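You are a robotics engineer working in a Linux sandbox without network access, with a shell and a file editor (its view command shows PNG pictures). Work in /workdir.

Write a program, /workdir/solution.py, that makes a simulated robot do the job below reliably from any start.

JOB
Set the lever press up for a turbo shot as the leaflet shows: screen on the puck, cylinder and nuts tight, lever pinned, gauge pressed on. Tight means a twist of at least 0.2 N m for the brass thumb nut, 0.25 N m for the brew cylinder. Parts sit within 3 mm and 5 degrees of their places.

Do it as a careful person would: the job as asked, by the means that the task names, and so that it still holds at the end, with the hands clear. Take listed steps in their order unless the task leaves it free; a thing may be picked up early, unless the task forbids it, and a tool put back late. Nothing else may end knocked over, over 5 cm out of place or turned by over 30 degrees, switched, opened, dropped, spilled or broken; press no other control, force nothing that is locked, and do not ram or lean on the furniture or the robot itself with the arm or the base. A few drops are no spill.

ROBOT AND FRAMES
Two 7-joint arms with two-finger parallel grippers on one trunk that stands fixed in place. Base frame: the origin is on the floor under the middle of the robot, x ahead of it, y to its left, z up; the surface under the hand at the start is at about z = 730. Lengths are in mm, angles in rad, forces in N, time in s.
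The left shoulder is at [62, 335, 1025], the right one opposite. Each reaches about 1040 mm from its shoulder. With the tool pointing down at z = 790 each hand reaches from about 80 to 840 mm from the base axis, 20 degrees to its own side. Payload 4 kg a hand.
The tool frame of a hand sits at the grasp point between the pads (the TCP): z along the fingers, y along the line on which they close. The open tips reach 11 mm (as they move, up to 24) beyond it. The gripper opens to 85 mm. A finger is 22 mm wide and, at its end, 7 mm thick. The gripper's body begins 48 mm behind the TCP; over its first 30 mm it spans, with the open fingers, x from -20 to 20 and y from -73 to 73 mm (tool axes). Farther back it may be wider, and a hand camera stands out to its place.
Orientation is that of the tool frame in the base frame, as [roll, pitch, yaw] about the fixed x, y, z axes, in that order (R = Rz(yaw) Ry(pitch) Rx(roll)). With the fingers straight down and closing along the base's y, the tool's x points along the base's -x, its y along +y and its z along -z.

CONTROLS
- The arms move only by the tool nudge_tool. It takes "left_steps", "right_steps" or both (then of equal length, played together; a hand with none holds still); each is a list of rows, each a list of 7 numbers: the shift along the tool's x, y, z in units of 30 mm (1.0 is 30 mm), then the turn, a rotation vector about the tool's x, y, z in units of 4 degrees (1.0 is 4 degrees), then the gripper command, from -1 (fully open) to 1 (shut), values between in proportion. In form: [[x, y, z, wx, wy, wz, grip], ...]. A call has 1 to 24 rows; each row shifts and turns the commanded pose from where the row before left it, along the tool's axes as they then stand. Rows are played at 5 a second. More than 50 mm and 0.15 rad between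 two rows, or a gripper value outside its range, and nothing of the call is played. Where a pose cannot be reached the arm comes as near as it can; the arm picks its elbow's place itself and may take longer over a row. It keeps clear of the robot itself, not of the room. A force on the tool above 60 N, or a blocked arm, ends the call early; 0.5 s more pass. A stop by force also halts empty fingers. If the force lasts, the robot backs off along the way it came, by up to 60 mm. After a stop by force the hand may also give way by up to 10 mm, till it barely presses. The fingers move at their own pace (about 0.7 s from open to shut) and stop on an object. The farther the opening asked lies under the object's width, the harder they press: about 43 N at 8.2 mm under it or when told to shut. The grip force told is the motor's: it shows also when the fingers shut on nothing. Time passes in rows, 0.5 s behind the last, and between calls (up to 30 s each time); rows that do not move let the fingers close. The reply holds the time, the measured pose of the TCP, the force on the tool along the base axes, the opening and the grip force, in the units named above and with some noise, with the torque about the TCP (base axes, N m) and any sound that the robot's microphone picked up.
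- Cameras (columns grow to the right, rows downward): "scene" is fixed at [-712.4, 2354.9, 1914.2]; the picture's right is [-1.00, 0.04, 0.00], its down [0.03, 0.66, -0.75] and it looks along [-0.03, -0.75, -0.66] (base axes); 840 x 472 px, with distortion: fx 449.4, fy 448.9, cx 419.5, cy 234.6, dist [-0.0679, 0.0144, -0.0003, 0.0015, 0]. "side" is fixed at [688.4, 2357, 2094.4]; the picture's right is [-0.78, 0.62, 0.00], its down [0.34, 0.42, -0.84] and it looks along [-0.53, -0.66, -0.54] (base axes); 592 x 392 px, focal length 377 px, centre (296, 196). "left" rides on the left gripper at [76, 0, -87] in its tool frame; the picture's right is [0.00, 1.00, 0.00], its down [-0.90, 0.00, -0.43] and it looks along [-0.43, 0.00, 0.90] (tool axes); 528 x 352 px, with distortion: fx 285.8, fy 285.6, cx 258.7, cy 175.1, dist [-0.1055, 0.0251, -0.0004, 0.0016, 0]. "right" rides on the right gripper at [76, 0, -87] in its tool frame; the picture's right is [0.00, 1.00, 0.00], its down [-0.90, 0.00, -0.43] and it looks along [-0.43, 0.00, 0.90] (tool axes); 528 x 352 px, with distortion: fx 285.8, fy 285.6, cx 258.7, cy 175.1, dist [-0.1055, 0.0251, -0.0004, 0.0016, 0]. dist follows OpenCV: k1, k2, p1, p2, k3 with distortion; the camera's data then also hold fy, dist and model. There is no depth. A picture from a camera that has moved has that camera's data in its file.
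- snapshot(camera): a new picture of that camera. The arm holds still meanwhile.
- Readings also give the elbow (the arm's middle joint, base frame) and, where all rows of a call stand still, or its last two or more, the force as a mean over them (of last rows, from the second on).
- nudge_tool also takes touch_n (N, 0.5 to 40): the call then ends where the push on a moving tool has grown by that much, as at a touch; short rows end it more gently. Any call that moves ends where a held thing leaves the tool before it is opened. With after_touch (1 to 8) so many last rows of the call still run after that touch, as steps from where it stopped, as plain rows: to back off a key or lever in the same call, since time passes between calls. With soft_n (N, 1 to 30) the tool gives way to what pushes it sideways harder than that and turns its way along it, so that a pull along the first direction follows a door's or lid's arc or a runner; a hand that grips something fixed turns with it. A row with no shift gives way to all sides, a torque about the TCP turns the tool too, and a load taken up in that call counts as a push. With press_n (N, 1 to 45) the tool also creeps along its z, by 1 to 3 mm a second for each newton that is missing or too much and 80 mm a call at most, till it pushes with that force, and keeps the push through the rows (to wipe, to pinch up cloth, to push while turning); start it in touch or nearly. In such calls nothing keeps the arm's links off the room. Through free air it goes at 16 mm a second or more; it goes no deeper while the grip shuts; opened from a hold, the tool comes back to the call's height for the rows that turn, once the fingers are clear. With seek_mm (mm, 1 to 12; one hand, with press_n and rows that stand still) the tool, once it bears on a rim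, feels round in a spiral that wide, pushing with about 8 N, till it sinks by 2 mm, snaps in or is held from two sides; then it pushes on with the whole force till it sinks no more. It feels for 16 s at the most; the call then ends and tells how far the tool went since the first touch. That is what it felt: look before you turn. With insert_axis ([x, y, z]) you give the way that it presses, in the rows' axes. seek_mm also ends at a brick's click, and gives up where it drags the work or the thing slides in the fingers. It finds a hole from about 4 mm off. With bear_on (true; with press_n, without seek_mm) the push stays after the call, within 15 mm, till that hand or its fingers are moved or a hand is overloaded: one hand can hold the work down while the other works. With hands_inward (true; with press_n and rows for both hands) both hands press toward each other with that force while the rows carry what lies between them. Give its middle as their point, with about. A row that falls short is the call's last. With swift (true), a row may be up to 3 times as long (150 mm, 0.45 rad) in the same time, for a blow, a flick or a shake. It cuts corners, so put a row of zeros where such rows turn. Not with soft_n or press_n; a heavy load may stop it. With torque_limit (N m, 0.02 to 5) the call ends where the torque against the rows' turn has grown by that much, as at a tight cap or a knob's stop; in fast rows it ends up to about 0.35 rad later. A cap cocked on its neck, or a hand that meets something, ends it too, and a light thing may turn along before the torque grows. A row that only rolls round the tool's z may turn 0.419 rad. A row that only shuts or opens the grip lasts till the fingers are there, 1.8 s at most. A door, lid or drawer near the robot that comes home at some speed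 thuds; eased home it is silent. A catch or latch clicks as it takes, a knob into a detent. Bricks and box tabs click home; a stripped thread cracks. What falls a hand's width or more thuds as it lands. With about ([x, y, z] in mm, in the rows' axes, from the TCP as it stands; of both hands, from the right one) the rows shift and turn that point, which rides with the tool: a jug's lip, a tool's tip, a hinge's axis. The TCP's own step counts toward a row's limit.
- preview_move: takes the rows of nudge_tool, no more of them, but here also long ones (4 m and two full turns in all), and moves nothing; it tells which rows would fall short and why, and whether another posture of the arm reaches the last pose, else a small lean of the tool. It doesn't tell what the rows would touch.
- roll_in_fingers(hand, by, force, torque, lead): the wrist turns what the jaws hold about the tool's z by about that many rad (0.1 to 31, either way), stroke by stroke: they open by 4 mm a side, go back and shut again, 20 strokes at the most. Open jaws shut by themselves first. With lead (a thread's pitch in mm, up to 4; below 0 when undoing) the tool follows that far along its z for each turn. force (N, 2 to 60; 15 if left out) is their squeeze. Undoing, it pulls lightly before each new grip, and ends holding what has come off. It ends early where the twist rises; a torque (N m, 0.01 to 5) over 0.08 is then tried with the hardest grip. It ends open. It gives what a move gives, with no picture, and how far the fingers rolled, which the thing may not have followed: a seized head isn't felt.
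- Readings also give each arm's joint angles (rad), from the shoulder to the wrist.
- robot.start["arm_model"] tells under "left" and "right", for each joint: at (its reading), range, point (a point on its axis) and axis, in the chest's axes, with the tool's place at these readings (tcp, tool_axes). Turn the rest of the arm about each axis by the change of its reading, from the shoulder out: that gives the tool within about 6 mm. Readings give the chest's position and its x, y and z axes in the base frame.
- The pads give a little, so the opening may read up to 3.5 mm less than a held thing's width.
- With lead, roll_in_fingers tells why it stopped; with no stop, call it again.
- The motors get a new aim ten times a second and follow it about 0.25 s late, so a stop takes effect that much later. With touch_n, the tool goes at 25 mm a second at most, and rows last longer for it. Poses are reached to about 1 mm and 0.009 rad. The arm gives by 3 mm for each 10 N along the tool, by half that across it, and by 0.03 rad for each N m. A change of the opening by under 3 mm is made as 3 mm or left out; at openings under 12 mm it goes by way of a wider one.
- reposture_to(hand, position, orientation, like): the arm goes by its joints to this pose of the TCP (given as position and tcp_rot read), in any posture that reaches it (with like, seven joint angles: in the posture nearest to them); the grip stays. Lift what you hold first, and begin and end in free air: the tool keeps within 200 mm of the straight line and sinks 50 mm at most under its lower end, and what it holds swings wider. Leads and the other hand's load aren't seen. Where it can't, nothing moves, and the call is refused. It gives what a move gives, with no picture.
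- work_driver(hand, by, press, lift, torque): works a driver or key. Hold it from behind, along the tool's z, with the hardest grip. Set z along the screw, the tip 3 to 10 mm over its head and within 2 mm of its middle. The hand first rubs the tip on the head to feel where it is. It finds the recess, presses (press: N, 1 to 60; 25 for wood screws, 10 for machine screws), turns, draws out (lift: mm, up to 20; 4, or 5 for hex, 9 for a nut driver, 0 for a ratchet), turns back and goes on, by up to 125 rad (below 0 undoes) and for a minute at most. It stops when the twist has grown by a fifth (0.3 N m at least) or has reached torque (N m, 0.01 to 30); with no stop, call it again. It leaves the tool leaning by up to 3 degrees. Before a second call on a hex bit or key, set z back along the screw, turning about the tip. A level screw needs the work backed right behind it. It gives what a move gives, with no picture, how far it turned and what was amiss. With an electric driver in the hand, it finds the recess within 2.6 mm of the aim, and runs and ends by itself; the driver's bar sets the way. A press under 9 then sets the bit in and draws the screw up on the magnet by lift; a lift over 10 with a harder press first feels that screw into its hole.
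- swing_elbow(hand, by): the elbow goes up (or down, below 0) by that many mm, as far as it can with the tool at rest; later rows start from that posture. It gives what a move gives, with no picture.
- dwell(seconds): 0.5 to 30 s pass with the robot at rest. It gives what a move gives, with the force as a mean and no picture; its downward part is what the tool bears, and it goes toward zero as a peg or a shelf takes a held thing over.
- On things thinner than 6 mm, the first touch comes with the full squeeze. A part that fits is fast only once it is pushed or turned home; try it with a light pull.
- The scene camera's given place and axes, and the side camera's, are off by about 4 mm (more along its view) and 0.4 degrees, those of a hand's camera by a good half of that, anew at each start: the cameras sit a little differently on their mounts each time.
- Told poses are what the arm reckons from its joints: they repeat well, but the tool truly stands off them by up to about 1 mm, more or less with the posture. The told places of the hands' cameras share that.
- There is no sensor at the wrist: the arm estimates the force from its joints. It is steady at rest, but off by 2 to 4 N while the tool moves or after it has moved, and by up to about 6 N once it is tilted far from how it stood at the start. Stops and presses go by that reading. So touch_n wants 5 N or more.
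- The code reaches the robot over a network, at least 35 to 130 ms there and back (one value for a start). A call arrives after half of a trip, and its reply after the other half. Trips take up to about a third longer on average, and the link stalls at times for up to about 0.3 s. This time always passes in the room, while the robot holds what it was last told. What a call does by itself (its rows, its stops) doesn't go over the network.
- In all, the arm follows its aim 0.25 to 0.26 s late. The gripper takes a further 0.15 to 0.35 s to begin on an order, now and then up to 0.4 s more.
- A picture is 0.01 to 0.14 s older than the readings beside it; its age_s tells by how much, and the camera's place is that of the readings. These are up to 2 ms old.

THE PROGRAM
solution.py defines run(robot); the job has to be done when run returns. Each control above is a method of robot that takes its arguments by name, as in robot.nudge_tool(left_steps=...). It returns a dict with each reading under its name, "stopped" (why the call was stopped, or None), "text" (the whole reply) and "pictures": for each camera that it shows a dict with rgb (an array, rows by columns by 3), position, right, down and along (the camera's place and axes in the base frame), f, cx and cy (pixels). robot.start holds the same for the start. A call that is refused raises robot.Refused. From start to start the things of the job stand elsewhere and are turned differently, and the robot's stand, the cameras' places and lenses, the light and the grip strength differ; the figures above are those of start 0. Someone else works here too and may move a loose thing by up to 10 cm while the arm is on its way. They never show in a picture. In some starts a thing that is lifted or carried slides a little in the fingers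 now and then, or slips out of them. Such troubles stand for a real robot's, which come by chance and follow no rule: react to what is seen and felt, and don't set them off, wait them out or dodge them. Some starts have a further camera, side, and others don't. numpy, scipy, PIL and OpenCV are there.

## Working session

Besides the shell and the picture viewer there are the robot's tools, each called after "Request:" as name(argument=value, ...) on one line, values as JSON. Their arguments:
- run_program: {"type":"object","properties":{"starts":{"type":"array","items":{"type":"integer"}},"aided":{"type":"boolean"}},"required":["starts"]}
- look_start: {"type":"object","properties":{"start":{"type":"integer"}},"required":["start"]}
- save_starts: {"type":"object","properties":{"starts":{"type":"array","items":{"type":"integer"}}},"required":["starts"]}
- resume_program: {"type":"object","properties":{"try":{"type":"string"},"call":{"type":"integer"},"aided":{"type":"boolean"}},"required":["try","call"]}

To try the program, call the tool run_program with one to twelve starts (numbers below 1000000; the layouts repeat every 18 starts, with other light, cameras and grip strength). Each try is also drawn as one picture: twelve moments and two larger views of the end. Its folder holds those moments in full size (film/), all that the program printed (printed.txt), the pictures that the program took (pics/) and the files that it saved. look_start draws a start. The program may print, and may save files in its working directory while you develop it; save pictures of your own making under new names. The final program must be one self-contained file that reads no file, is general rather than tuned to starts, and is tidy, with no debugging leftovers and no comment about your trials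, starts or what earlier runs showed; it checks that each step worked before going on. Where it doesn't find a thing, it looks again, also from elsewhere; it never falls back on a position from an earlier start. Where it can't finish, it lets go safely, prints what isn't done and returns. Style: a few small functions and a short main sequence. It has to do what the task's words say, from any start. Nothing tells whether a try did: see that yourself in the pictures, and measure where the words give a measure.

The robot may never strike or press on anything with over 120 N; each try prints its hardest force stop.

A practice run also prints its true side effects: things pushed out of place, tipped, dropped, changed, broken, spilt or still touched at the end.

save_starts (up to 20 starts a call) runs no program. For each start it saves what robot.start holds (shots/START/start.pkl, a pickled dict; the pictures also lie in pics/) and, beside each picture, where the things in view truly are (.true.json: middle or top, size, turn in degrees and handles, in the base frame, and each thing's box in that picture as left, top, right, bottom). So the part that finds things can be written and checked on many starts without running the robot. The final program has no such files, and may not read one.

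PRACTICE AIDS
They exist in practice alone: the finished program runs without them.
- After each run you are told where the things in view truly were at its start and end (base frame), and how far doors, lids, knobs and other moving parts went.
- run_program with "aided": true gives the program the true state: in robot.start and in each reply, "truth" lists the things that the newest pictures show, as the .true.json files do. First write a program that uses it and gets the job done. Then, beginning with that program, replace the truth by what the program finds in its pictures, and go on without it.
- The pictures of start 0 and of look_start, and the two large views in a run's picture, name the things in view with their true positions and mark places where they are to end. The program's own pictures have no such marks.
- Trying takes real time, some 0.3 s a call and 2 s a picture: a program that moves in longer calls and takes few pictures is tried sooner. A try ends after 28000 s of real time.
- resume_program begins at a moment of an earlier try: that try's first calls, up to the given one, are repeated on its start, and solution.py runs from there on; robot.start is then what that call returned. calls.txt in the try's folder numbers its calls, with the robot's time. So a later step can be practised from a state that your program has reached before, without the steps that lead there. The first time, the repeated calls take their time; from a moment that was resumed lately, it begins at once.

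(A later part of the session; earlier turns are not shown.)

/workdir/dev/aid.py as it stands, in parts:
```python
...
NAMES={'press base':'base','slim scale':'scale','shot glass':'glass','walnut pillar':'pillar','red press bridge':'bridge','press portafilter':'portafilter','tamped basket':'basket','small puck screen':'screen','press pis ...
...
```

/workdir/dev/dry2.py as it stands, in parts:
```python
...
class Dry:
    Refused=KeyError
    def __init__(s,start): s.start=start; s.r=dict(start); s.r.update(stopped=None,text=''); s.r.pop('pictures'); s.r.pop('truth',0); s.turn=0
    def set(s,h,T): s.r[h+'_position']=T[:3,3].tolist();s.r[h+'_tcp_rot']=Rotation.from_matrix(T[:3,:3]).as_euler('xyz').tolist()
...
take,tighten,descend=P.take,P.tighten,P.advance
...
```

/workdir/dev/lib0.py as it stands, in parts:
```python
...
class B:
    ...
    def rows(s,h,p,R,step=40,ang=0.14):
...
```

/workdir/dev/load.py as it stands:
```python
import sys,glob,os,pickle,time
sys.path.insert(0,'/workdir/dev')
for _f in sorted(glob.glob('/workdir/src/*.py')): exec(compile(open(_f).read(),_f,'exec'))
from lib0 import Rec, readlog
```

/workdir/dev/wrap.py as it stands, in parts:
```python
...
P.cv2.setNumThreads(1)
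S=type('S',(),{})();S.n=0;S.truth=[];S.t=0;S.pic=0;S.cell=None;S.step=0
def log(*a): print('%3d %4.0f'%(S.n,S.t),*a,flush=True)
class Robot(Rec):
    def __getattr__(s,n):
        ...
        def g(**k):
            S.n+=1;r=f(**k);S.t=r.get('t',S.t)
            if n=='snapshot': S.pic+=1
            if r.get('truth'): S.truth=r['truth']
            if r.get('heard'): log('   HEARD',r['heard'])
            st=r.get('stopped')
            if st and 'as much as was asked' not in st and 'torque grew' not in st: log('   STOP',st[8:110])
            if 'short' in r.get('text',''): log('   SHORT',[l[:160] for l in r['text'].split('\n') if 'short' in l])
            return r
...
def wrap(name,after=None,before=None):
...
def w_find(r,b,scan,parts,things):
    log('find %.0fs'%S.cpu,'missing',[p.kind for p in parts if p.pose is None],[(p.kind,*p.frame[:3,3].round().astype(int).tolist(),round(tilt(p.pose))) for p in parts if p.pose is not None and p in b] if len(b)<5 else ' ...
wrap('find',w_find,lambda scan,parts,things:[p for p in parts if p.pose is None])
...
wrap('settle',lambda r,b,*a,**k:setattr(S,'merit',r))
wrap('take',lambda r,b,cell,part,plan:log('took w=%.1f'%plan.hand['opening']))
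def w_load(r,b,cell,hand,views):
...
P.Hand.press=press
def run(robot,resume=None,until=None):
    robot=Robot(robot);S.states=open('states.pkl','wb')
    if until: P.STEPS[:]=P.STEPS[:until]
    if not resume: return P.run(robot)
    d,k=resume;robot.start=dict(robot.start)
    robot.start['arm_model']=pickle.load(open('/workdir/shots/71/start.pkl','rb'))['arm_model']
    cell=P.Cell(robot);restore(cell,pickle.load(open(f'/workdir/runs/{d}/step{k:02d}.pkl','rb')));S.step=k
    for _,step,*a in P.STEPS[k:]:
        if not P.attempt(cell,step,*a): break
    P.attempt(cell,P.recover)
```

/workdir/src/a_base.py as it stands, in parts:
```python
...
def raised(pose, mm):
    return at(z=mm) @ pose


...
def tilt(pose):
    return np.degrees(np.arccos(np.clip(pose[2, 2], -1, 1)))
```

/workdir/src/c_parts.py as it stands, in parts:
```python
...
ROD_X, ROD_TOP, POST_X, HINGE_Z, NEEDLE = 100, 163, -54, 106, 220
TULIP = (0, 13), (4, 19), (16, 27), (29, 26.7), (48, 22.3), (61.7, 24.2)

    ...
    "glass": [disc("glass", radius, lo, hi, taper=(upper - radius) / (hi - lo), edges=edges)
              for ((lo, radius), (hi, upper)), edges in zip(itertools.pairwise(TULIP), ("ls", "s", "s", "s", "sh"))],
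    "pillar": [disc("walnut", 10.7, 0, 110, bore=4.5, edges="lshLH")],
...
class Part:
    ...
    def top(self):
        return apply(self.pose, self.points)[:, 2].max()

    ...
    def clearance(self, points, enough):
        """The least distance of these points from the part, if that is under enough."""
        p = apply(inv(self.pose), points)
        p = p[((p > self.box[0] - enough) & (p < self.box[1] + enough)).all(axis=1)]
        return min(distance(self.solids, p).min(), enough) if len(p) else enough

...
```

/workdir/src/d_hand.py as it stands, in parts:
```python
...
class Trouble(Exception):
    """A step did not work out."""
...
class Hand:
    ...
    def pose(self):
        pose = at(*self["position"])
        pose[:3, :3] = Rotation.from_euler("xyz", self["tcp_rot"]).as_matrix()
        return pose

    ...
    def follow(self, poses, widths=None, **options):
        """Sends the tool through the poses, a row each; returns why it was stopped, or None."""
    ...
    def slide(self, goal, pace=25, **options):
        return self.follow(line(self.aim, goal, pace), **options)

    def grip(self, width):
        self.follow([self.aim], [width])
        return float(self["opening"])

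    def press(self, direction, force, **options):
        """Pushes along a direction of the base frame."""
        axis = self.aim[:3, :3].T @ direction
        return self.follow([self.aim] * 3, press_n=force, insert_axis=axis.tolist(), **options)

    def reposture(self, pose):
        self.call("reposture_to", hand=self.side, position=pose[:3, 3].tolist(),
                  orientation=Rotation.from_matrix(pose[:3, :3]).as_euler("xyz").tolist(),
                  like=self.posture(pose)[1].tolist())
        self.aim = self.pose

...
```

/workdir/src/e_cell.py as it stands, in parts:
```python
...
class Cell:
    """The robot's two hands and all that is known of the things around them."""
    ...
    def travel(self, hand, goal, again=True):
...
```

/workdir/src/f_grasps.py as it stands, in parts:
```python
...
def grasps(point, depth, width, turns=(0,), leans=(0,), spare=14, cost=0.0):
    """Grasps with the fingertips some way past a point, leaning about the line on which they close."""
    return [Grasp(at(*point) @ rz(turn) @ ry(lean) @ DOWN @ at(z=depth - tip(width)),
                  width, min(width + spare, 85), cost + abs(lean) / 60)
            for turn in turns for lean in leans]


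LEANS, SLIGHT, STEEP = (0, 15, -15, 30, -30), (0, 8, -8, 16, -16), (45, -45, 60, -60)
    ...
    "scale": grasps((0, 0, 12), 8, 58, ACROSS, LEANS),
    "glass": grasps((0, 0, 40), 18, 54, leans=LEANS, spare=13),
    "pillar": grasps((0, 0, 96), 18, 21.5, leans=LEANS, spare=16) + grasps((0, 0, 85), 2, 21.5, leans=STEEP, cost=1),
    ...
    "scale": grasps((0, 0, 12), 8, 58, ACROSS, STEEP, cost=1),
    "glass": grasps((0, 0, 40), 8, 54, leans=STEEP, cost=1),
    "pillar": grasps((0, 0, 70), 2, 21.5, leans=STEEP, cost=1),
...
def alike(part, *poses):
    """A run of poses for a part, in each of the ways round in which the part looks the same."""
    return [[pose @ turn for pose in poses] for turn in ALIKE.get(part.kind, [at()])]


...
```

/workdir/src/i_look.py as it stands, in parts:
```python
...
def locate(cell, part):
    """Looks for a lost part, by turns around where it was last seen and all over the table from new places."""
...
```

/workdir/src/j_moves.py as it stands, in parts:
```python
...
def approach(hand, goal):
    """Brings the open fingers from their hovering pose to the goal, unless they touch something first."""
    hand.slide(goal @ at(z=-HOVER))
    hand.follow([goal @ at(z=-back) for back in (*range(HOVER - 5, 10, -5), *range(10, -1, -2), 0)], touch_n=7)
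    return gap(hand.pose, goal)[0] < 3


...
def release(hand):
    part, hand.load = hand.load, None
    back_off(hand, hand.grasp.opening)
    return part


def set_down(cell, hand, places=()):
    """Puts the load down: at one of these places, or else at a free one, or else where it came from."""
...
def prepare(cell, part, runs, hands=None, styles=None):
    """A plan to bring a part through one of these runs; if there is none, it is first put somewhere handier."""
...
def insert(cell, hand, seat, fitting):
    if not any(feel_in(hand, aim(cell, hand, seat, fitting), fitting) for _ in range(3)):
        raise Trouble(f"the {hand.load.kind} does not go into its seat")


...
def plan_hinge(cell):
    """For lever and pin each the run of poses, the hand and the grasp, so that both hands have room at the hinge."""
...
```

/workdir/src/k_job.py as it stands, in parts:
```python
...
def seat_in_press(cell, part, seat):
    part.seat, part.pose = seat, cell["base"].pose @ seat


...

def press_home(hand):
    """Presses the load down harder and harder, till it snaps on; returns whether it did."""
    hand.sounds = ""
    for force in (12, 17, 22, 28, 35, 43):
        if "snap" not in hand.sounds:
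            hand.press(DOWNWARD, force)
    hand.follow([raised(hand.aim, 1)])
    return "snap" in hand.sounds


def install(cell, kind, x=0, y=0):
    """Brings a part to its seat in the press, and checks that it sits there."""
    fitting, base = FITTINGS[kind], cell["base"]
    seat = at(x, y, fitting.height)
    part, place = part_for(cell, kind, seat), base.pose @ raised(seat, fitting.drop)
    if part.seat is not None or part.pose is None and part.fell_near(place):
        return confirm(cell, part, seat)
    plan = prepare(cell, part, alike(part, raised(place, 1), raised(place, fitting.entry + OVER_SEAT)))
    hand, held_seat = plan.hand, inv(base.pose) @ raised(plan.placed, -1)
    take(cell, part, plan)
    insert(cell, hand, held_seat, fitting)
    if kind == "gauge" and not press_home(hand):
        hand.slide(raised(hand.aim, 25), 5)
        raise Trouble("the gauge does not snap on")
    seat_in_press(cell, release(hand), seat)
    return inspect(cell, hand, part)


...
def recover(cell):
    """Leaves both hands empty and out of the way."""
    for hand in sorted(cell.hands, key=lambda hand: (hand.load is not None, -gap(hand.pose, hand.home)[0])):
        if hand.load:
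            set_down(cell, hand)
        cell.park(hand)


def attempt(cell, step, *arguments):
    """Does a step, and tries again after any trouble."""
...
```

View /workdir/v/a.png

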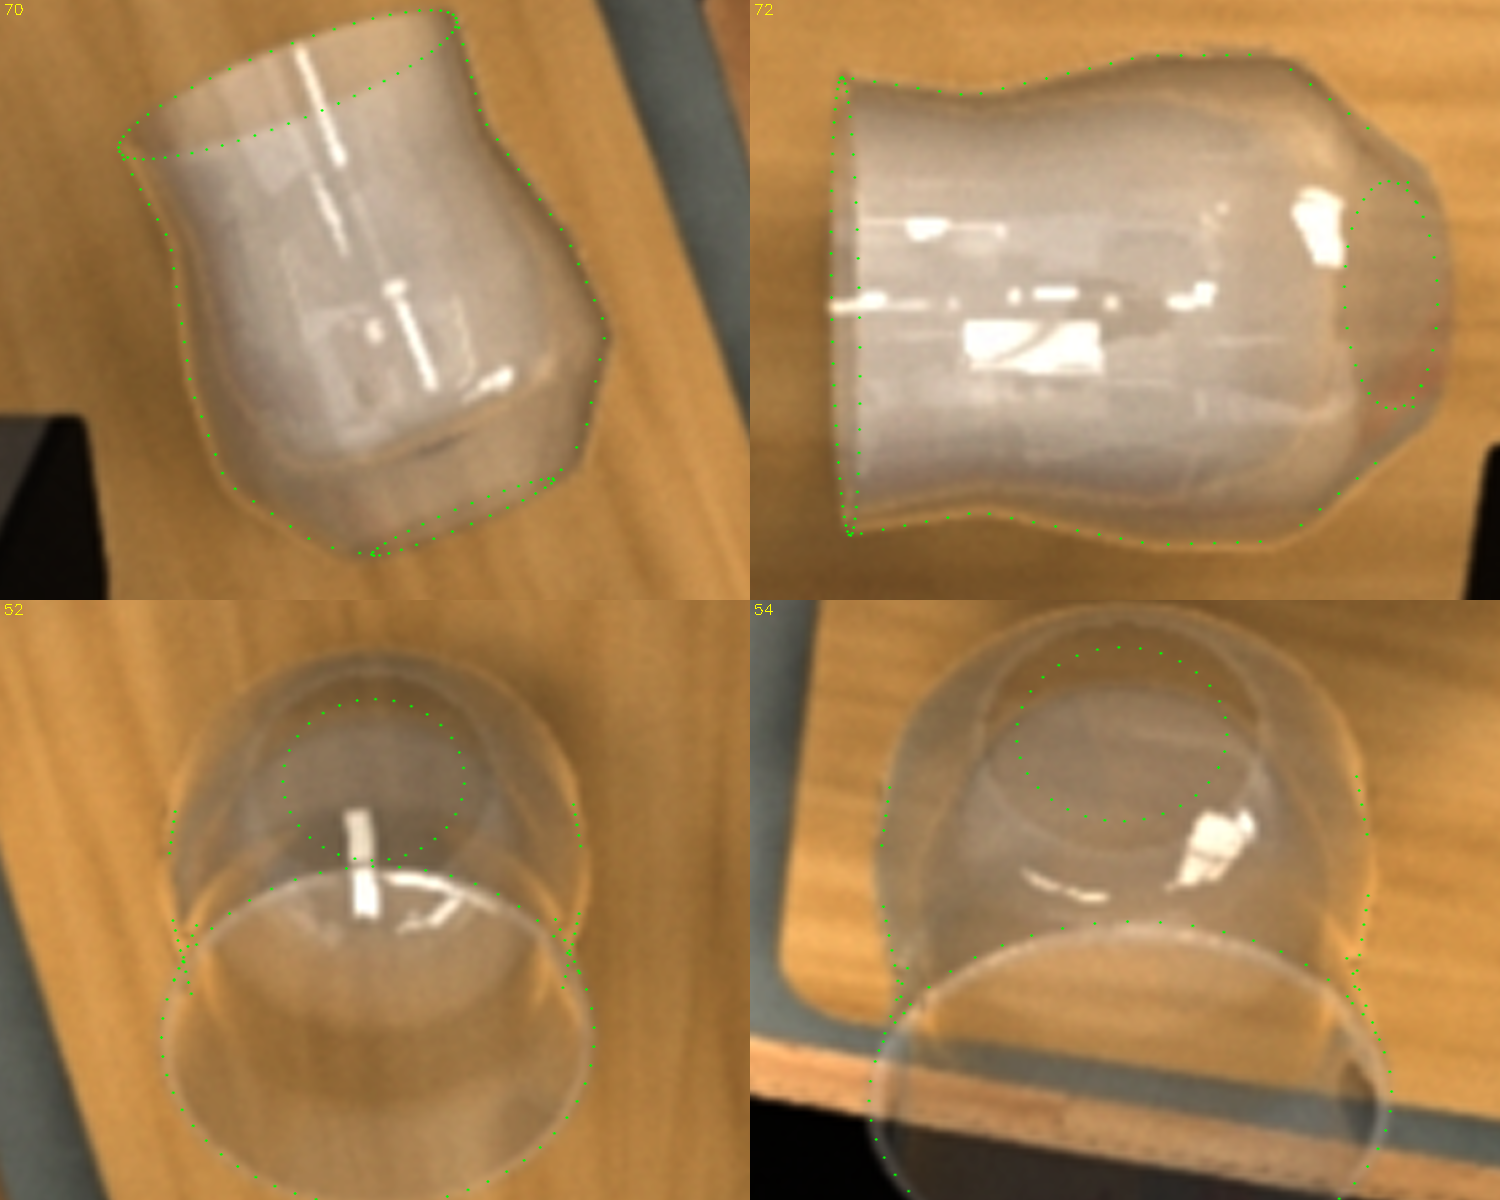

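```bash
cd /workdir; python3 - <<'E'
import re
def sub(f,a,b):
    s=open(f).read();assert s.count(a)==1,(f,a,s.count(a));open(f,'w').write(s.replace(a,b))
sub('src/c_parts.py','''("ls", "s", "s", "s", "sh")''','''("ls", "ls", "s", "sh")''')
sub('src/c_parts.py','''TULIP = (0, 13), (4, 19), (16, 27), (29, 26.7), (48, 22.3), (61.7, 24.2)''','''TULIP = (0, 16.5), (16, 27.4), (29, 27), (48, 22.3), (61.7, 24.1)''')
sub('src/f_grasps.py','''"glass": grasps((0, 0, 40), 18, 54, leans=LEANS, spare=13),''','''"glass": grasps((0, 0, 26), 14, 54, leans=LEANS, spare=13),''')
sub('src/f_grasps.py','''"glass": grasps((0, 0, 40), 8, 54, leans=STEEP, cost=1),''','''"glass": grasps((0, 0, 24), 10, 54, leans=STEEP, cost=1),''')
sub('src/k_job.py','''def press_home(hand):
    """Presses the load down harder and harder, till it snaps on; returns whether it did."""
    hand.sounds = ""
    for force in (12, 17, 22, 28, 35, 43):
        if "snap" not in hand.sounds:
            hand.press(DOWNWARD, force)
    hand.follow([raised(hand.aim, 1)])
    return "snap" in hand.sounds
''','''def press_home(hand, part):
    """Presses on a part with the fingertips, harder and harder till it snaps on; returns whether it did."""
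    hand.width = 16
    approach(hand, raised(hand.aim, part.top() + tip(hand.width) - hand.aim[2, 3]))
    for force in (20, 30, 38, 45):
        if "snap" not in hand.sounds:
            hand.press(DOWNWARD, force)
    hand.slide(raised(hand.aim, 70), 10)
    hand.grip(60)
    return "snap" in hand.sounds
''')
sub('src/k_job.py','''    insert(cell, hand, held_seat, fitting)
    if kind == "gauge" and not press_home(hand):
        hand.slide(raised(hand.aim, 25), 5)
        raise Trouble("the gauge does not snap on")
    seat_in_press(cell, release(hand), seat)
''','''    hand.sounds = ""
    insert(cell, hand, held_seat, fitting)
    seat_in_press(cell, release(hand), seat)
    if kind == "gauge" and not press_home(hand, part):
        part.seat = None
        raise Trouble("the gauge does not snap on")
''')
sub('src/k_job.py','''        if hand.load:
            set_down(cell, hand)
''','''        if cell.clearance(hand, [hand.pose]) < 0:
            hand.slide(raised(hand.aim, 40), 5, touch_n=8)
        if hand.load:
            set_down(cell, hand)
''')
E
cat dev/an7.py; ulimit -v 3000000; for r in 035_start36 035_start39 035_start40 035_start41 035_start43 035_start44; do grep -H " load " runs/$r/printed.txt | awk '{s=$0; gsub(/[\[\]]/," ",s); n=split(s,a," "); for(i=1;i<=n;i++) if(a[i]=="d=") {if (a[i+1]^2+a[i+2]^2+a[i+3]^2>6) print $0}}' | cut -c6-150; done
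```

```text
"""true slides of held parts: python3 dev/an7.py RUN..."""
import sys; sys.path.insert(0,'/workdir/dev')
from rv import *
for r in sys.argv[1:]:
    L,ST=loadrun(r)
    for n,st in ST.items():
        c,v=scene(r,n)
        for h in c.hands:
            if h.load and v.truth:
                p=h.load;e=apply(h.pose@h.hold,np.array(CENTRE[p.kind],float));T=[x for x in v.truth if NAMES.get(x['name'])==p.kind]
                if T:
                    x=min(T,key=lambda x:np.linalg.norm(x['centre']-e));d=h.pose[:3,:3].T@(x['centre']-e)
                    if np.linalg.norm(d)>3.5 or abs(x['tilt']-tilt(h.pose@h.hold))>4 and p.kind!='pin': print(r,n,p.kind,'off in tool',d.round(1),'tilt %.0f/%.0f'%(tilt(h.pose@h.hold),x['tilt']))
035_start40/printed.txt: 40   97 load m=0.71 d= [-0.2 -0.   6.8] [ 0.  -0.7 -0.2] e=(0.3 -0.1 1.2) y+0.4 t1/1
035_start40/printed.txt:396  869 load m=0.60 d= [2.1 0.2 2.4] [ 0.2  3.3 -0. ] e=(1.2 -0.2 1.6) t3/3
035_start40/printed.txt:412  906 load m=0.56 d= [-3.2 -0.2  5. ] [-0.1 -0.2  0.2] e=(-1.6 3.2 -5.4) t0/1
035_start41/printed.txt:467  999 load m=0.45 d= [-1.   0.5  2.5] [-0.  -0.8  0.6] e=(-1.2 -1.0 -2.6) t30/30
035_start41/printed.txt:501 1070 load m=0.56 d= [  0.1   0.  -12.7] [0.2 0.9 6. ] e=(-0.6 -0.5 0.4) y+0.1 t1/1
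035_start41/printed.txt:530 1125 load m=0.54 d= [ -0.4   0.  -12.1] [ 0.  -1.1  0. ] e=(-0.5 -0.1 0.7) y+0.4 t1/2
```

```bash
cd /workdir; python3 - <<'E'
def sub(f,a,b):
    s=open(f).read();assert s.count(a)==1,(f,a,s.count(a));open(f,'w').write(s.replace(a,b))
sub('dev/wrap.py','''            S.n+=1;r=f(**k);S.t=r.get('t',S.t)
''','''            S.n+=1;cut=False
            if S.drop and n=='nudge_tool' and S.drop[0]+'_steps' in k:
                key=S.drop[0]+'_steps';rows=k[key]
                if S.drop[1]<len(rows):
                    i=S.drop[1];rows=(rows+[[0]*7]*3)[:min(i+4,24)];k[key]=rows[:i]+[[*x[:6],S.drop[2]] for x in rows[i:]];cut=True;S.drop=None
                else: S.drop[1]-=len(rows)
            r=f(**k);S.t=r.get('t',S.t)
            if cut: r=dict(r,stopped='in row n: DROP TEST the held thing left the tool')
''')
sub('dev/wrap.py','''S.cell=None;S.step=0''','''S.cell=None;S.step=0;S.drop=None;S.dropping=None;S.random=np.random.default_rng(0)''')
sub('dev/wrap.py','''wrap('take',lambda r,b,cell,part,plan:log('took w=%.1f'%plan.hand['opening']))''','''def w_take(r,b,cell,part,plan):
    log('took w=%.1f'%plan.hand['opening'])
    if S.dropping and S.dropping(part): S.drop=[plan.hand.side,int(S.random.integers(0,S.rows)),max(1-2*(plan.grasp.width+14)/85,-1)];log('DROP',part.kind,'at row',S.drop[1])
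wrap('take',w_take)
def truth(kind): return [(*map(int,x['centre']),x['tilt']) for x in S.truth if NAMES.get(x['name'])==kind]''')
sub('dev/wrap.py','''def run(robot,resume=None,until=None):
    robot=Robot(robot);S.states=open('states.pkl','wb')
''','''def run(robot,resume=None,until=None,drops=0,rows=14):
    robot=Robot(robot);S.states=open('states.pkl','wb');S.random=np.random.default_rng(int(robot.start['pictures']['left']['rgb'].sum()));S.rows=rows
    seen=set()
    def dropping(part):
        new=part not in seen;seen.add(part);return new and S.random.random()<drops
    S.dropping=dropping
''')
sub('dev/wrap.py',"""round(tilt(p.pose))) for p in parts if p.pose is not None and p in b] if len(b)<5 else '')""","""round(tilt(p.pose))) for p in parts if p.pose is not None and p in b] if len(b)<5 else '','true',[truth(p.kind) for p in parts if p.pose is None or len(b)<5 and p in b])""")
E
cat > dev/drop.py <<'E'
"""drops each part once on its way to the (unbuilt) press, then finds it, takes it as for the press, and puts it down"""
import sys; sys.path.insert(0,'/workdir/dev')
import wrap
from wrap import P,S,log,np,at,raised,inv
def fetch(cell,part):
    f=P.FITTINGS[part.kind];x={'pillar':100,'nut':100}.get(part.kind,0)*(1 if part is cell[part.kind] else -1)
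    place=cell['base'].pose@at(x,0,f.height);runs=P.alike(part,raised(place,1),raised(place,f.entry+P.OVER_SEAT))
    if part.kind in('lever','pin'):
        if part.pose is None: P.locate(cell,part)
        plan=P.prepare(cell,part,*P.plan_hinge(cell)[part.kind=='pin'])
    else: plan=P.prepare(cell,part,runs)
    P.take(cell,part,plan);h=plan.hand
    if S.drop: cell.travel(h,raised(plan.placed,f.entry+P.OVER_SEAT)@inv(h.hold));S.drop=None
    P.set_down(cell,h)
def run(robot,kinds=None,rows=12):
    robot=wrap.Robot(robot);S.states=open('states.pkl','wb');S.random=np.random.default_rng(int(robot.start['pictures']['left']['rgb'].sum()));S.rows=rows
    seen=set()
    def dropping(part):
        new=part not in seen;seen.add(part);return new
    S.dropping=dropping
    cell=P.Cell(robot)
    for h in reversed(cell.hands): h.reposture(h.home)
    P.attempt(cell,P.get_ready);res=[]
    parts=[p for p in cell.parts if p.kind not in P.FIXTURES and (not kinds or p.kind in kinds)];S.random.shuffle(parts)
    for p in parts:
        step=lambda cell,kind:fetch(cell,p);step.__name__='fetch'
        try: ok=P.attempt(cell,step,p.kind)
        except Exception: wrap.traceback.print_exc(file=sys.stdout);ok=None
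        log('RESULT',p.kind,ok);res.append((p.kind,ok))
    P.attempt(cell,P.recover);print('\n'*3,' '*2000,res)
E
cat > solution.py <<'E'
import sys; sys.path.insert(0,'/workdir/dev')
from drop import run
E
cat dev/dry2.py | head -70
```

```text
"""python3 dev/dry2.py starts... : plays the program on a perfect robot with vision stubbed, to find planning errors"""
import sys,os; sys.path.insert(0,'/workdir/dev')
import wrap
from wrap import P,np,pickle,at,S
from scipy.spatial.transform import Rotation
class Dry:
    Refused=KeyError
    def __init__(s,start): s.start=start; s.r=dict(start); s.r.update(stopped=None,text=''); s.r.pop('pictures'); s.r.pop('truth',0); s.turn=0
    def set(s,h,T): s.r[h+'_position']=T[:3,3].tolist();s.r[h+'_tcp_rot']=Rotation.from_matrix(T[:3,:3]).as_euler('xyz').tolist()
    def nudge_tool(s,**k):
        r=s.r=dict(s.r);r['stopped']=None;r.pop('heard',0)
        for h in('left','right'):
            if h+'_steps' not in k: continue
            T=at(*r[h+'_position']);T[:3,:3]=Rotation.from_euler('xyz',r[h+'_tcp_rot']).as_matrix();rows=k[h+'_steps']
            for w in rows:
                w=np.array(w);pure=np.abs(w[:5]).max()<1e-9
                assert np.linalg.norm(w[:3])*30<=50 and np.radians(np.linalg.norm(w[3:6])*4)<=(.419 if pure else .15),w
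                M=P.spun(np.radians(w[3:6]*4));M[:3,3]=w[:3]*30;T=T@M
            hand=S.cell and S.cell.hands[h=='right']
            if k.get('touch_n')==6 and hand.load and s.floor is not None and (over:=((T@hand.hold)[:3,3]-s.floor[0])@s.floor[1])>0: T=at(*-over*s.floor[1])@T;r['stopped']='as much as was asked'
            if 'insert_axis' in k and abs(T[2,:3]@k['insert_axis'])<.3: T=T@at(*np.array(k['insert_axis'])*24)
            s.set(h,T);r[h+'_opening']=max((1-w[6])*42.5,s.w[h] if w[6]>.99 else 0);r['t']+=.5+.2*len(rows)
            if 'torque_limit' in k:
                s.turn+=1
                if s.turn%2==0: r['stopped']='torque grew'
            r[h+'_ft_torque']=[0,0,.6*(w[6]>.99 and len(rows)==1)*1.5]
            if 'press_n' in k: r['heard']='snap'
        return r
    def reposture_to(s,hand,position,orientation,like):
        s.r=dict(s.r);s.r[hand+'_position']=position;s.r[hand+'_tcp_rot']=orientation;s.r[hand+'_joint angles']=like;return s.r
    def dwell(s,**k): return s.r
class NoRec:
    def __init__(s,r): s._r=r;s.start=r.start;s.Refused=r.Refused
wrap.Rec.__init__=NoRec.__init__;wrap.Rec.__getattr__=lambda s,n:getattr(s._r,n)
def stub(n):
    def find(scan,parts,things):
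        F=pickle.load(open(f'/tmp/found{n}.pkl','rb'))
        for p,(k,pose) in zip(S.cell.parts,F):
            if p.pose is None: p.pose=pose
    P.find=find;P.Scan=lambda *a:None;P.calibrate=lambda *a:None
    def look(h): S.pic+=1
    P.look=look;P.settle=lambda *a:setattr(S,'merit',1) or 1;P.read_needle=P.refit_load=P.refit_lever=lambda *a:None;P.refit_press=lambda *a:True;P.hinge_offset=lambda c,v:(c['base'].pose@P.HINGE,at());P.misfit=lambda c,p,v:(1,0,0,p.pose)
take,tighten,descend=P.take,P.tighten,P.advance
def take2(cell,part,plan): D.w[plan.hand.side]=plan.grasp.width;return take(cell,part,plan)
def tighten2(cell,part,th): D.w=dict(left=th.grasp.width,right=th.grasp.width);return tighten(cell,part,th)
def descend2(hand,place,entry,way=P.DOWNWARD,*a): D.floor=(place[:3,3],way);return descend(hand,place,entry,way,*a)
P.take,P.tighten,P.advance=take2,tighten2,descend2
way0=P.Cell.way
def way(cell,hand,goal,pace):
    t=P.time.process_time()
    try:
        r=way0(cell,hand,goal,pace);t=P.time.process_time()-t;S.wt=getattr(S,'wt',0)+t
        if t>1.5 or len(r)>70: print('   way %.1fs %d rows'%(t,len(r)),hand.aim[:3,3].round(),goal[:3,3].round())
        return r
    except P.NoWay as e:
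        import traceback,collections
        why=collections.Counter()
        rooms=[cell.clearance(hand,[p]) for p in (hand.aim,goal)]
        print('   NOWAY in',[f.name for f in traceback.extract_stack()[-6:-1]],hand.side,hand.load and hand.load.kind,'rooms',np.round(rooms,1))
        for p in(hand.aim,goal): print('     ',p[:3,3].round(),'z',p[:3,2].round(2),'x',p[:3,0].round(2),'ease %.2f'%hand.ease(p),hand.posture(p)[0].round(),hand.posture(p)[1].round(2))
        pickle.dump((wrap.state(cell),dict(hand.reading),[h.reading for h in cell.hands],hand.side,goal),open(f'/tmp/noway{S.start}.pkl','wb'))
        if os.environ.get('STOP'): raise SystemError
        raise
P.Cell.way=way
os.makedirs('/tmp/dry',exist_ok=True);os.chdir('/tmp/dry')
full=os.environ.get('V');log0=wrap.log
wrap.log=lambda *a: log0(*a) if full or a[0] in('plan','set down','hinge','view') else None
for n in map(int,sys.argv[1:]):
    print('#### start',n);S.n=S.pic=S.step=0;S.cell=None;S.start=n;stub(n);D=Dry(pickle.load(open(f'/workdir/shots/{n}/start.pkl','rb')));D.w={};D.floor=None
    with P.contextlib.suppress(SystemError): wrap.run(D)
```

Request:
run_program(starts=[45,46,47,48,49,50], aided=true)

```text
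start 45: the program ran to its end; ended at 2377 s after 1080 calls; force stops 0; side effects: lp scale was dropped, not set down; lp glass was dropped, not set down; lp portafilter was dropped, not set down; lp gauge was dropped, not set down; lp piston was dropped, not set down; lp cylinder was dropped, not set down; picture: runs/037_start45/film.png
truly, at the start (base frame, mm): press base middle [545.0, 57.0, 822.0], turned -88.0 degrees; slim scale middle [414.0, 235.0, 747.0], turned -65.0 degrees; shot glass middle [448.0, 363.0, 771.0], turned 149.0 degrees; walnut pillar middle [635.0, 436.0, 795.0], turned -88.0 degrees; walnut pillar middle [637.0, 374.0, 795.0], turned -88.0 degrees; red press bridge middle [549.0, 338.0, 805.0], turned -88.0 degrees; press portafilter middle [478.0, -120.0, 762.0], turned -88.0 degrees; tamped basket middle [414.0, -231.0, 752.0], turned 172.0 degrees; small puck screen middle [441.0, -308.0, 753.0], turned -88.0 degrees; press piston middle [520.0, -347.0, 783.0], turned 172.0 degrees; press lever middle [712.0, -122.0, 741.0], turned -88.0 degrees; hinge pin middle [443.0, 137.0, 748.0], turned 33.0 degrees; brass thumb nut middle [450.0, 439.0, 747.0], turned 80.0 degrees; brass thumb nut middle [382.0, 141.0, 747.0], turned -115.0 degrees; brew cylinder middle [538.0, -215.0, 768.0], turned -88.0 degrees; pressure gauge middle [661.0, -370.0, 742.0], turned 86.0 degrees
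truly, at the end (base frame, mm): press base middle [545.0, 57.0, 822.0], turned -88.0 degrees; slim scale middle [447.0, 164.0, 760.0], turned -10.0 degrees; shot glass middle [482.0, 250.0, 771.0], turned 77.0 degrees; walnut pillar middle [645.0, 286.0, 795.0], turned -37.0 degrees; walnut pillar middle [406.0, 278.0, 795.0], turned -146.0 degrees; red press bridge middle [549.0, 276.0, 809.0], turned -78.0 degrees; press portafilter middle [621.0, -165.0, 762.0], turned 152.0 degrees; tamped basket middle [545.0, -303.0, 752.0], turned 166.0 degrees; small puck screen middle [470.0, -171.0, 741.0], turned 131.0 degrees; press piston middle [503.0, -213.0, 783.0], turned -95.0 degrees; press lever middle [712.0, -122.0, 741.0], turned -88.0 degrees; brass thumb nut middle [441.0, 414.0, 747.0], turned 63.0 degrees; brass thumb nut middle [445.0, 325.0, 747.0], turned 140.0 degrees; brew cylinder middle [570.0, 79.0, 796.0], turned 166.0 degrees; pressure gauge middle [658.0, -410.0, 750.0], turned 172.0 degrees; red towel middle [495.0, 650.0, 749.0], its own corners [[516.0, 673.0, 731.0], [559.0, 550.0, 732.0], [518.0, 543.0, 731.0], [395.0, 710.0, 731.0]], 32% lying open
1] e=(0.2 0.7 1.4) y+0.0 t1/0
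1077 2370 advance left=1.3 xyz [ 0.3 -0.2  1.3] F [-0. -2. -1.]
1080 2377 set down portafilter [ 621. -165.  762.]
1080 2377 RESULT portafilter True
1080 2377 ===== 16 recover pics 383 cpu 1224



                                                                                                                                                                                                                                                                                                                                                                                                                                                                                                                                                                                                                                                                                                                                                                                                                                                                                                                                                                                                                                                                                                                                                                                                                                                                                                                                                                                                                                                                                                                                                                                                                                                                                                                                                                                                                                                                                                                                                                                                                                                                                  [('pillar',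 True), ('glass', True), ('gauge', False), ('pin', False), ('cylinder', False), ('bridge', True), ('scale', False), ('piston', True), ('basket', True), ('pillar', True), ('lever', False), ('nut', True), ('screen', False), ('nut', True), ('portafilter', True)]

start 46: the program ran to its end; ended at 1816 s after 802 calls; force stops 0; side effects: lp bridge is still touched; lp glass was dropped, not set down; lp nut0 was dropped, not set down; lp bridge was dropped, not set down; lp piston was dropped, not set down; lp scale was dropped, not set down; picture: runs/037_start46/film.png
truly, at the start (base frame, mm): press base middle [506.0, 60.0, 822.0], turned 17.0 degrees; slim scale middle [362.0, 219.0, 747.0], turned -89.0 degrees; shot glass middle [316.0, 299.0, 771.0], turned -144.0 degrees; walnut pillar middle [559.0, 412.0, 795.0], turned -89.0 degrees; walnut pillar middle [560.0, 350.0, 795.0], turned -89.0 degrees; red press bridge middle [471.0, 316.0, 805.0], turned -89.0 degrees; press portafilter middle [390.0, -140.0, 762.0], turned -89.0 degrees; tamped basket middle [333.0, -232.0, 752.0], turned 148.0 degrees; small puck screen middle [350.0, -328.0, 753.0], turned -89.0 degrees; press piston middle [478.0, -337.0, 783.0], turned 130.0 degrees; press lever middle [575.0, -177.0, 759.0], turned -89.0 degrees; hinge pin middle [323.0, 86.0, 748.0], turned -16.0 degrees; brass thumb nut middle [559.0, 453.0, 747.0], turned -15.0 degrees; brass thumb nut middle [567.0, 220.0, 747.0], turned -89.0 degrees; brew cylinder middle [502.0, -245.0, 768.0], turned 134.0 degrees; pressure gauge middle [612.0, -328.0, 751.0], turned 135.0 degrees
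truly, at the end (base frame, mm): press base middle [506.0, 60.0, 822.0], turned 17.0 degrees; slim scale middle [367.0, 170.0, 747.0], turned -89.0 degrees; shot glass middle [363.0, 304.0, 771.0], turned 174.0 degrees; walnut pillar middle [329.0, 33.0, 795.0], turned 38.0 degrees; walnut pillar middle [563.0, 305.0, 795.0], turned 83.0 degrees; red press bridge middle [495.0, 189.0, 852.0], turned -33.0 degrees; press portafilter middle [405.0, -99.0, 762.0], turned 92.0 degrees; tamped basket middle [333.0, -232.0, 752.0], turned 148.0 degrees; small puck screen middle [349.0, -420.0, 731.0], turned 89.0 degrees; press piston middle [322.0, 397.0, 783.0], turned -138.0 degrees; press lever middle [575.0, -177.0, 759.0], turned -89.0 degrees; brass thumb nut middle [403.0, 395.0, 747.0], turned -18.0 degrees; brass thumb nut middle [566.0, 218.0, 747.0], turned -88.0 degrees; brew cylinder middle [502.0, -245.0, 768.0], turned 134.0 degrees; pressure gauge middle [415.0, -279.0, 751.0], turned -90.0 degrees; press parts board middle [450.0, 35.0, 746.0], turned -89.0 degrees
t down the bridge.
Trouble: there is no place to put down the bridge.
Trouble: there is no place to put down the bridge.
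Trouble: there is no place to put down the bridge.
Trouble: there is no place to put down the bridge.



                                                                                                                                                                                                                                                                                                                                                                                                                                                                                                                                                                                                                                                                                                                                                                                                                                                                                                                                                                                                                                                                                                                                                                                                                                                                                                                                                                                                                                                                                                                                                                                                                                                                                                                                                                                                                                                                                                                                                                                                                                                                                  [('gauge',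 True), ('pillar', True), ('scale', True), ('pin', False), ('screen', False), ('nut', True), ('piston', True), ('pillar', True), ('glass', True), ('portafilter', True), ('bridge', False), ('lever', False), ('cylinder', False), ('basket', False), ('nut', False)]

start 47: the program ran to its end; ended at 1947 s after 880 calls; force stops 0; side effects: lp bridge was dropped, not set down; lp nut1 was dropped, not set down; lp cylinder was dropped, not set down; lp piston was dropped, not set down; lp scale was dropped, not set down; lp nut0 was dropped, not set down; picture: runs/037_start47/film.png
truly, at the start (base frame, mm): press base middle [462.0, 5.0, 822.0], turned -90.0 degrees; slim scale middle [365.0, 190.0, 747.0], turned -90.0 degrees; shot glass middle [344.0, 384.0, 771.0], turned 66.0 degrees; walnut pillar middle [565.0, 380.0, 795.0], turned -90.0 degrees; walnut pillar middle [565.0, 318.0, 795.0], turned -90.0 degrees; red press bridge middle [475.0, 285.0, 805.0], turned -90.0 degrees; press portafilter middle [388.0, -170.0, 762.0], turned -90.0 degrees; tamped basket middle [316.0, -270.0, 752.0], turned 19.0 degrees; small puck screen middle [345.0, -357.0, 753.0], turned -90.0 degrees; press piston middle [482.0, -409.0, 783.0], turned 76.0 degrees; press lever middle [572.0, -209.0, 759.0], turned -90.0 degrees; hinge pin middle [600.0, 42.0, 748.0], turned -132.0 degrees; brass thumb nut middle [617.0, 401.0, 744.0], turned 38.0 degrees; brass thumb nut middle [340.0, 97.0, 747.0], turned -113.0 degrees; brew cylinder middle [497.0, -271.0, 768.0], turned -134.0 degrees; pressure gauge middle [595.0, -361.0, 751.0], turned 89.0 degrees
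truly, at the end (base frame, mm): press base middle [462.0, 5.0, 822.0], turned -90.0 degrees; slim scale middle [369.0, 231.0, 747.0], turned -150.0 degrees; shot glass middle [450.0, 275.0, 771.0], turned 47.0 degrees; walnut pillar middle [565.0, 380.0, 795.0], turned -90.0 degrees; walnut pillar middle [529.0, 187.0, 795.0], turned 120.0 degrees; red press bridge middle [598.0, 162.0, 774.0], turned -18.0 degrees; press portafilter middle [409.0, -265.0, 762.0], turned 0.0 degrees; tamped basket middle [410.0, 366.0, 752.0], turned -4.0 degrees; small puck screen middle [473.0, -181.0, 741.0], turned -56.0 degrees; press piston middle [484.0, -410.0, 783.0], turned 75.0 degrees; press lever middle [544.0, -132.0, 752.0], turned -99.0 degrees; brass thumb nut middle [330.0, 95.0, 747.0], turned 172.0 degrees; brew cylinder middle [489.0, -310.0, 768.0], turned -138.0 degrees; pressure gauge middle [329.0, -264.0, 751.0], turned -90.0 degrees; red towel middle [395.0, 600.0, 749.0], its own corners [[416.0, 623.0, 731.0], [459.0, 500.0, 732.0], [418.0, 493.0, 731.0], [295.0, 660.0, 731.0]], 32% lying open; cream tray middle [660.0, 621.0, 745.0], turned 0.0 degrees
 [-1.1  0.  -0.2] [0.  0.3 0. ] e=(-0.5 0.3 0.1) t0/1
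877 1940 advance left=-0.3 xyz [ 0.3  0.1 -0.3] F [-0. -1.  2.]
880 1946 set down nut [329.  95. 747.]
880 1946 RESULT nut True
880 1946 ===== 16 recover pics 295 cpu 804



                                                                                                                                                                                                                                                                                                                                                                                                                                                                                                                                                                                                                                                                                                                                                                                                                                                                                                                                                                                                                                                                                                                                                                                                                                                                                                                                                                                                                                                                                                                                                                                                                                                                                                                                                                                                                                                                                                                                                                                                                                                                                  [('portafilter',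 True), ('pillar', True), ('cylinder', True), ('nut', False), ('lever', False), ('bridge', False), ('glass', True), ('scale', True), ('basket', True), ('pin', False), ('gauge', True), ('pillar', True), ('screen', False), ('piston', True), ('nut', True)]

start 48: the program ran to its end; ended at 2792 s after 1222 calls; force stops 0; side effects: lp nut1 was dropped, not set down; lp scale was dropped, not set down; lp nut0 was dropped, not set down; lp glass was dropped, not set down; lp portafilter was dropped, not set down; lp cylinder was dropped, not set down; picture: runs/037_start48/film.png
truly, at the start (base frame, mm): press base middle [453.0, 29.0, 822.0], turned -92.0 degrees; slim scale middle [363.0, 217.0, 747.0], turned -92.0 degrees; shot glass middle [301.0, 379.0, 771.0], turned 78.0 degrees; walnut pillar middle [569.0, 400.0, 795.0], turned -92.0 degrees; walnut pillar middle [567.0, 338.0, 795.0], turned -92.0 degrees; red press bridge middle [476.0, 308.0, 805.0], turned -92.0 degrees; press portafilter middle [372.0, -143.0, 762.0], turned -92.0 degrees; small puck screen middle [322.0, -329.0, 753.0], turned -92.0 degrees; press piston middle [403.0, -364.0, 783.0], turned -66.0 degrees; press lever middle [555.0, -189.0, 759.0], turned -92.0 degrees; hinge pin middle [562.0, 0.0, 748.0], turned 6.0 degrees; brass thumb nut middle [613.0, 83.0, 743.0], turned 161.0 degrees; brew cylinder middle [426.0, -242.0, 768.0], turned -92.0 degrees; pressure gauge middle [501.0, -359.0, 751.0], turned 0.0 degrees; press parts board middle [441.0, 29.0, 746.0], turned -92.0 degrees; press leaflet middle [772.0, 296.0, 863.0], turned -85.0 degrees
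truly, at the end (base frame, mm): press base middle [453.0, 29.0, 822.0], turned -92.0 degrees; slim scale middle [448.0, 21.0, 775.0], turned -86.0 degrees; shot glass middle [364.0, 204.0, 771.0], turned 50.0 degrees; walnut pillar middle [464.0, 128.0, 819.0], turned -81.0 degrees; walnut pillar middle [567.0, 338.0, 795.0], turned -92.0 degrees; red press bridge middle [490.0, 243.0, 809.0], turned -78.0 degrees; press portafilter middle [391.0, -138.0, 757.0], turned -122.0 degrees; tamped basket middle [350.0, -238.0, 752.0], turned -119.0 degrees; small puck screen middle [286.0, -476.0, 731.0], turned 60.0 degrees; press piston middle [475.0, -406.0, 751.0], turned -151.0 degrees; press lever middle [555.0, -189.0, 759.0], turned -92.0 degrees; brew cylinder middle [498.0, -165.0, 768.0], turned 176.0 degrees; pressure gauge middle [414.0, -119.0, 751.0], turned -18.0 degrees; red towel middle [395.0, 650.0, 749.0], its own corners [[416.0, 673.0, 731.0], [459.0, 550.0, 732.0], [418.0, 543.0, 731.0], [295.0, 710.0, 731.0]], 32% lying open; cream tray middle [660.0, 670.0, 745.0], turned 0.0 degrees
3] [-0.  -0.2 -0. ] e=(-0.6 0.2 1.2) t0/0
1218 2782 advance left=0.9 xyz [ 0.3 -0.1  0.9] F [0. 1. 1.]
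1222 2792 set down basket [ 350. -237.  752.]
1222 2792 RESULT basket True
1222 2792 ===== 16 recover pics 450 cpu 1966



                                                                                                                                                                                                                                                                                                                                                                                                                                                                                                                                                                                                                                                                                                                                                                                                                                                                                                                                                                                                                                                                                                                                                                                                                                                                                                                                                                                                                                                                                                                                                                                                                                                                                                                                                                                                                                                                                                                                                                                                                                                                                  [('pillar',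 True), ('cylinder', False), ('pin', False), ('portafilter', True), ('piston', False), ('pillar', False), ('nut', True), ('scale', False), ('lever', None), ('screen', False), ('gauge', False), ('glass', True), ('bridge', True), ('nut', True), ('basket', True)]

start 49: the program ran to its end; ended at 1928 s after 906 calls; force stops 0; side effects: lp bridge was dropped, not set down; lp scale was dropped, not set down; lp portafilter was dropped, not set down; lp nut0 was dropped, not set down; lp glass was dropped, not set down; lp gauge was dropped, not set down; picture: runs/037_start49/film.png
truly, at the start (base frame, mm): press base middle [412.0, 105.0, 822.0], turned -90.0 degrees; slim scale middle [315.0, 290.0, 747.0], turned -90.0 degrees; shot glass middle [283.0, 405.0, 771.0], turned 134.0 degrees; walnut pillar middle [515.0, 480.0, 795.0], turned -90.0 degrees; walnut pillar middle [515.0, 418.0, 795.0], turned -90.0 degrees; red press bridge middle [425.0, 385.0, 805.0], turned -90.0 degrees; press portafilter middle [338.0, -70.0, 762.0], turned -90.0 degrees; tamped basket middle [295.0, -165.0, 752.0], turned -90.0 degrees; small puck screen middle [295.0, -257.0, 753.0], turned -90.0 degrees; press piston middle [427.0, -288.0, 783.0], turned -140.0 degrees; press lever middle [576.0, -53.0, 751.0], turned -178.0 degrees; hinge pin middle [295.0, 193.0, 748.0], turned -85.0 degrees; brass thumb nut middle [347.0, 506.0, 747.0], turned 165.0 degrees; brass thumb nut middle [225.0, 249.0, 742.0], turned -78.0 degrees; brew cylinder middle [458.0, -167.0, 768.0], turned 9.0 degrees; pressure gauge middle [557.0, -178.0, 751.0], turned 139.0 degrees
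truly, at the end (base frame, mm): press base middle [412.0, 104.0, 822.0], turned -90.0 degrees; slim scale middle [354.0, 244.0, 761.0], turned -84.0 degrees; shot glass middle [297.0, 347.0, 767.0], turned -158.0 degrees; walnut pillar middle [515.0, 480.0, 795.0], turned -90.0 degrees; walnut pillar middle [521.0, 240.0, 795.0], turned -151.0 degrees; red press bridge middle [428.0, 394.0, 805.0], turned -90.0 degrees; press portafilter middle [258.0, 99.0, 762.0], turned 121.0 degrees; tamped basket middle [357.0, -29.0, 767.0], turned -62.0 degrees; small puck screen middle [378.0, -249.0, 741.0], turned -27.0 degrees; press piston middle [400.0, -75.0, 783.0], turned -105.0 degrees; press lever middle [591.0, -116.0, 747.0], turned 180.0 degrees; brass thumb nut middle [361.0, 287.0, 747.0], turned 112.0 degrees; brass thumb nut middle [360.0, -209.0, 747.0], turned -138.0 degrees; brew cylinder middle [440.0, -164.0, 768.0], turned 10.0 degrees; pressure gauge middle [521.0, 331.0, 751.0], turned -89.0 degrees; red towel middle [345.0, 700.0, 749.0], its own corners [[366.0, 722.0, 731.0], [409.0, 600.0, 732.0], [368.0, 593.0, 731.0], [245.0, 760.0, 731.0]], 32% lying open
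3 0.1 0.1] [ 0.2  0.  -0. ] e=(0.5 0.1 0.3) t0/0
903 1921 advance left=-0.0 xyz [-0.7 -0.6 -0. ] F [ 0. -1.  2.]
906 1928 set down piston [400. -75. 783.]
906 1928 RESULT piston True
906 1928 ===== 16 recover pics 288 cpu 931



                                                                                                                                                                                                                                                                                                                                                                                                                                                                                                                                                                                                                                                                                                                                                                                                                                                                                                                                                                                                                                                                                                                                                                                                                                                                                                                                                                                                                                                                                                                                                                                                                                                                                                                                                                                                                                                                                                                                                                                                                                                                                  [('pillar',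 True), ('cylinder', True), ('lever', True), ('gauge', True), ('nut', True), ('scale', False), ('nut', True), ('basket', True), ('glass', False), ('pillar', True), ('pin', False), ('bridge', True), ('portafilter', True), ('screen', False), ('piston', True)]

start 50: the program ran to its end; ended at 2029 s after 952 calls; force stops 0; side effects: lp cylinder was dropped, not set down; lp lever was dropped, not set down; lp scale was dropped, not set down; lp piston was dropped, not set down; lp portafilter was dropped, not set down; lp bridge was dropped, not set down; picture: runs/037_start50/film.png
truly, at the start (base frame, mm): press base middle [520.0, -91.0, 822.0], turned -91.0 degrees; slim scale middle [395.0, 0.0, 747.0], turned -160.0 degrees; shot glass middle [443.0, 206.0, 771.0], turned -57.0 degrees; walnut pillar middle [632.0, 281.0, 795.0], turned -91.0 degrees; walnut pillar middle [631.0, 219.0, 795.0], turned -91.0 degrees; red press bridge middle [540.0, 188.0, 805.0], turned -91.0 degrees; press portafilter middle [442.0, -265.0, 762.0], turned -91.0 degrees; tamped basket middle [369.0, -355.0, 752.0], turned -79.0 degrees; small puck screen middle [395.0, -451.0, 753.0], turned -91.0 degrees; press piston middle [497.0, -504.0, 783.0], turned 143.0 degrees; press lever middle [695.0, -373.0, 747.0], turned 176.0 degrees; hinge pin middle [698.0, -143.0, 738.0], turned -176.0 degrees; brass thumb nut middle [557.0, 336.0, 743.0], turned 143.0 degrees; brass thumb nut middle [630.0, 42.0, 747.0], turned -30.0 degrees; brew cylinder middle [497.0, -363.0, 768.0], turned -91.0 degrees; pressure gauge middle [596.0, -493.0, 751.0], turned -174.0 degrees
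truly, at the end (base frame, mm): press base middle [520.0, -91.0, 822.0], turned -91.0 degrees; slim scale middle [432.0, 92.0, 747.0], turned -61.0 degrees; shot glass middle [435.0, 226.0, 771.0], turned -57.0 degrees; walnut pillar middle [386.0, -223.0, 795.0], turned -44.0 degrees; walnut pillar middle [631.0, 219.0, 795.0], turned -91.0 degrees; red press bridge middle [540.0, 199.0, 805.0], turned -91.0 degrees; press portafilter middle [420.0, -345.0, 762.0], turned 166.0 degrees; tamped basket middle [367.0, -358.0, 752.0], turned -73.0 degrees; small puck screen middle [436.0, -436.0, 741.0], turned 74.0 degrees; press piston middle [435.0, -296.0, 783.0], turned 128.0 degrees; press lever middle [582.0, -360.0, 751.0], turned 89.0 degrees; brass thumb nut middle [634.0, 131.0, 747.0], turned -48.0 degrees; brass thumb nut middle [630.0, 42.0, 747.0], turned -30.0 degrees; brew cylinder middle [501.0, -406.0, 768.0], turned -100.0 degrees; pressure gauge middle [523.0, -246.0, 751.0], turned -129.0 degrees; red towel middle [445.0, 500.0, 749.0], its own corners [[466.0, 523.0, 731.0], [509.0, 400.0, 732.0], [468.0, 393.0, 731.0], [345.0, 560.0, 731.0]], 32% lying open
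 lies.
952 2029 find 0s missing [] [('nut', 635, 131, 747, 0)] true [[(634, 131, 747, 0), (630, 42, 747, 0)]]
Trouble: no hand can take the nut as it lies.
952 2029 RESULT nut False
952 2029 ===== 16 recover pics 313 cpu 958



                                                                                                                                                                                                                                                                                                                                                                                                                                                                                                                                                                                                                                                                                                                                                                                                                                                                                                                                                                                                                                                                                                                                                                                                                                                                                                                                                                                                                                                                                                                                                                                                                                                                                                                                                                                                                                                                                                                                                                                                                                                                                  [('scale',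 True), ('gauge', False), ('basket', True), ('portafilter', False), ('pillar', True), ('piston', False), ('pin', True), ('bridge', True), ('lever', True), ('nut', True), ('pillar', True), ('screen', False), ('cylinder', True), ('glass', True), ('nut', False)]
```

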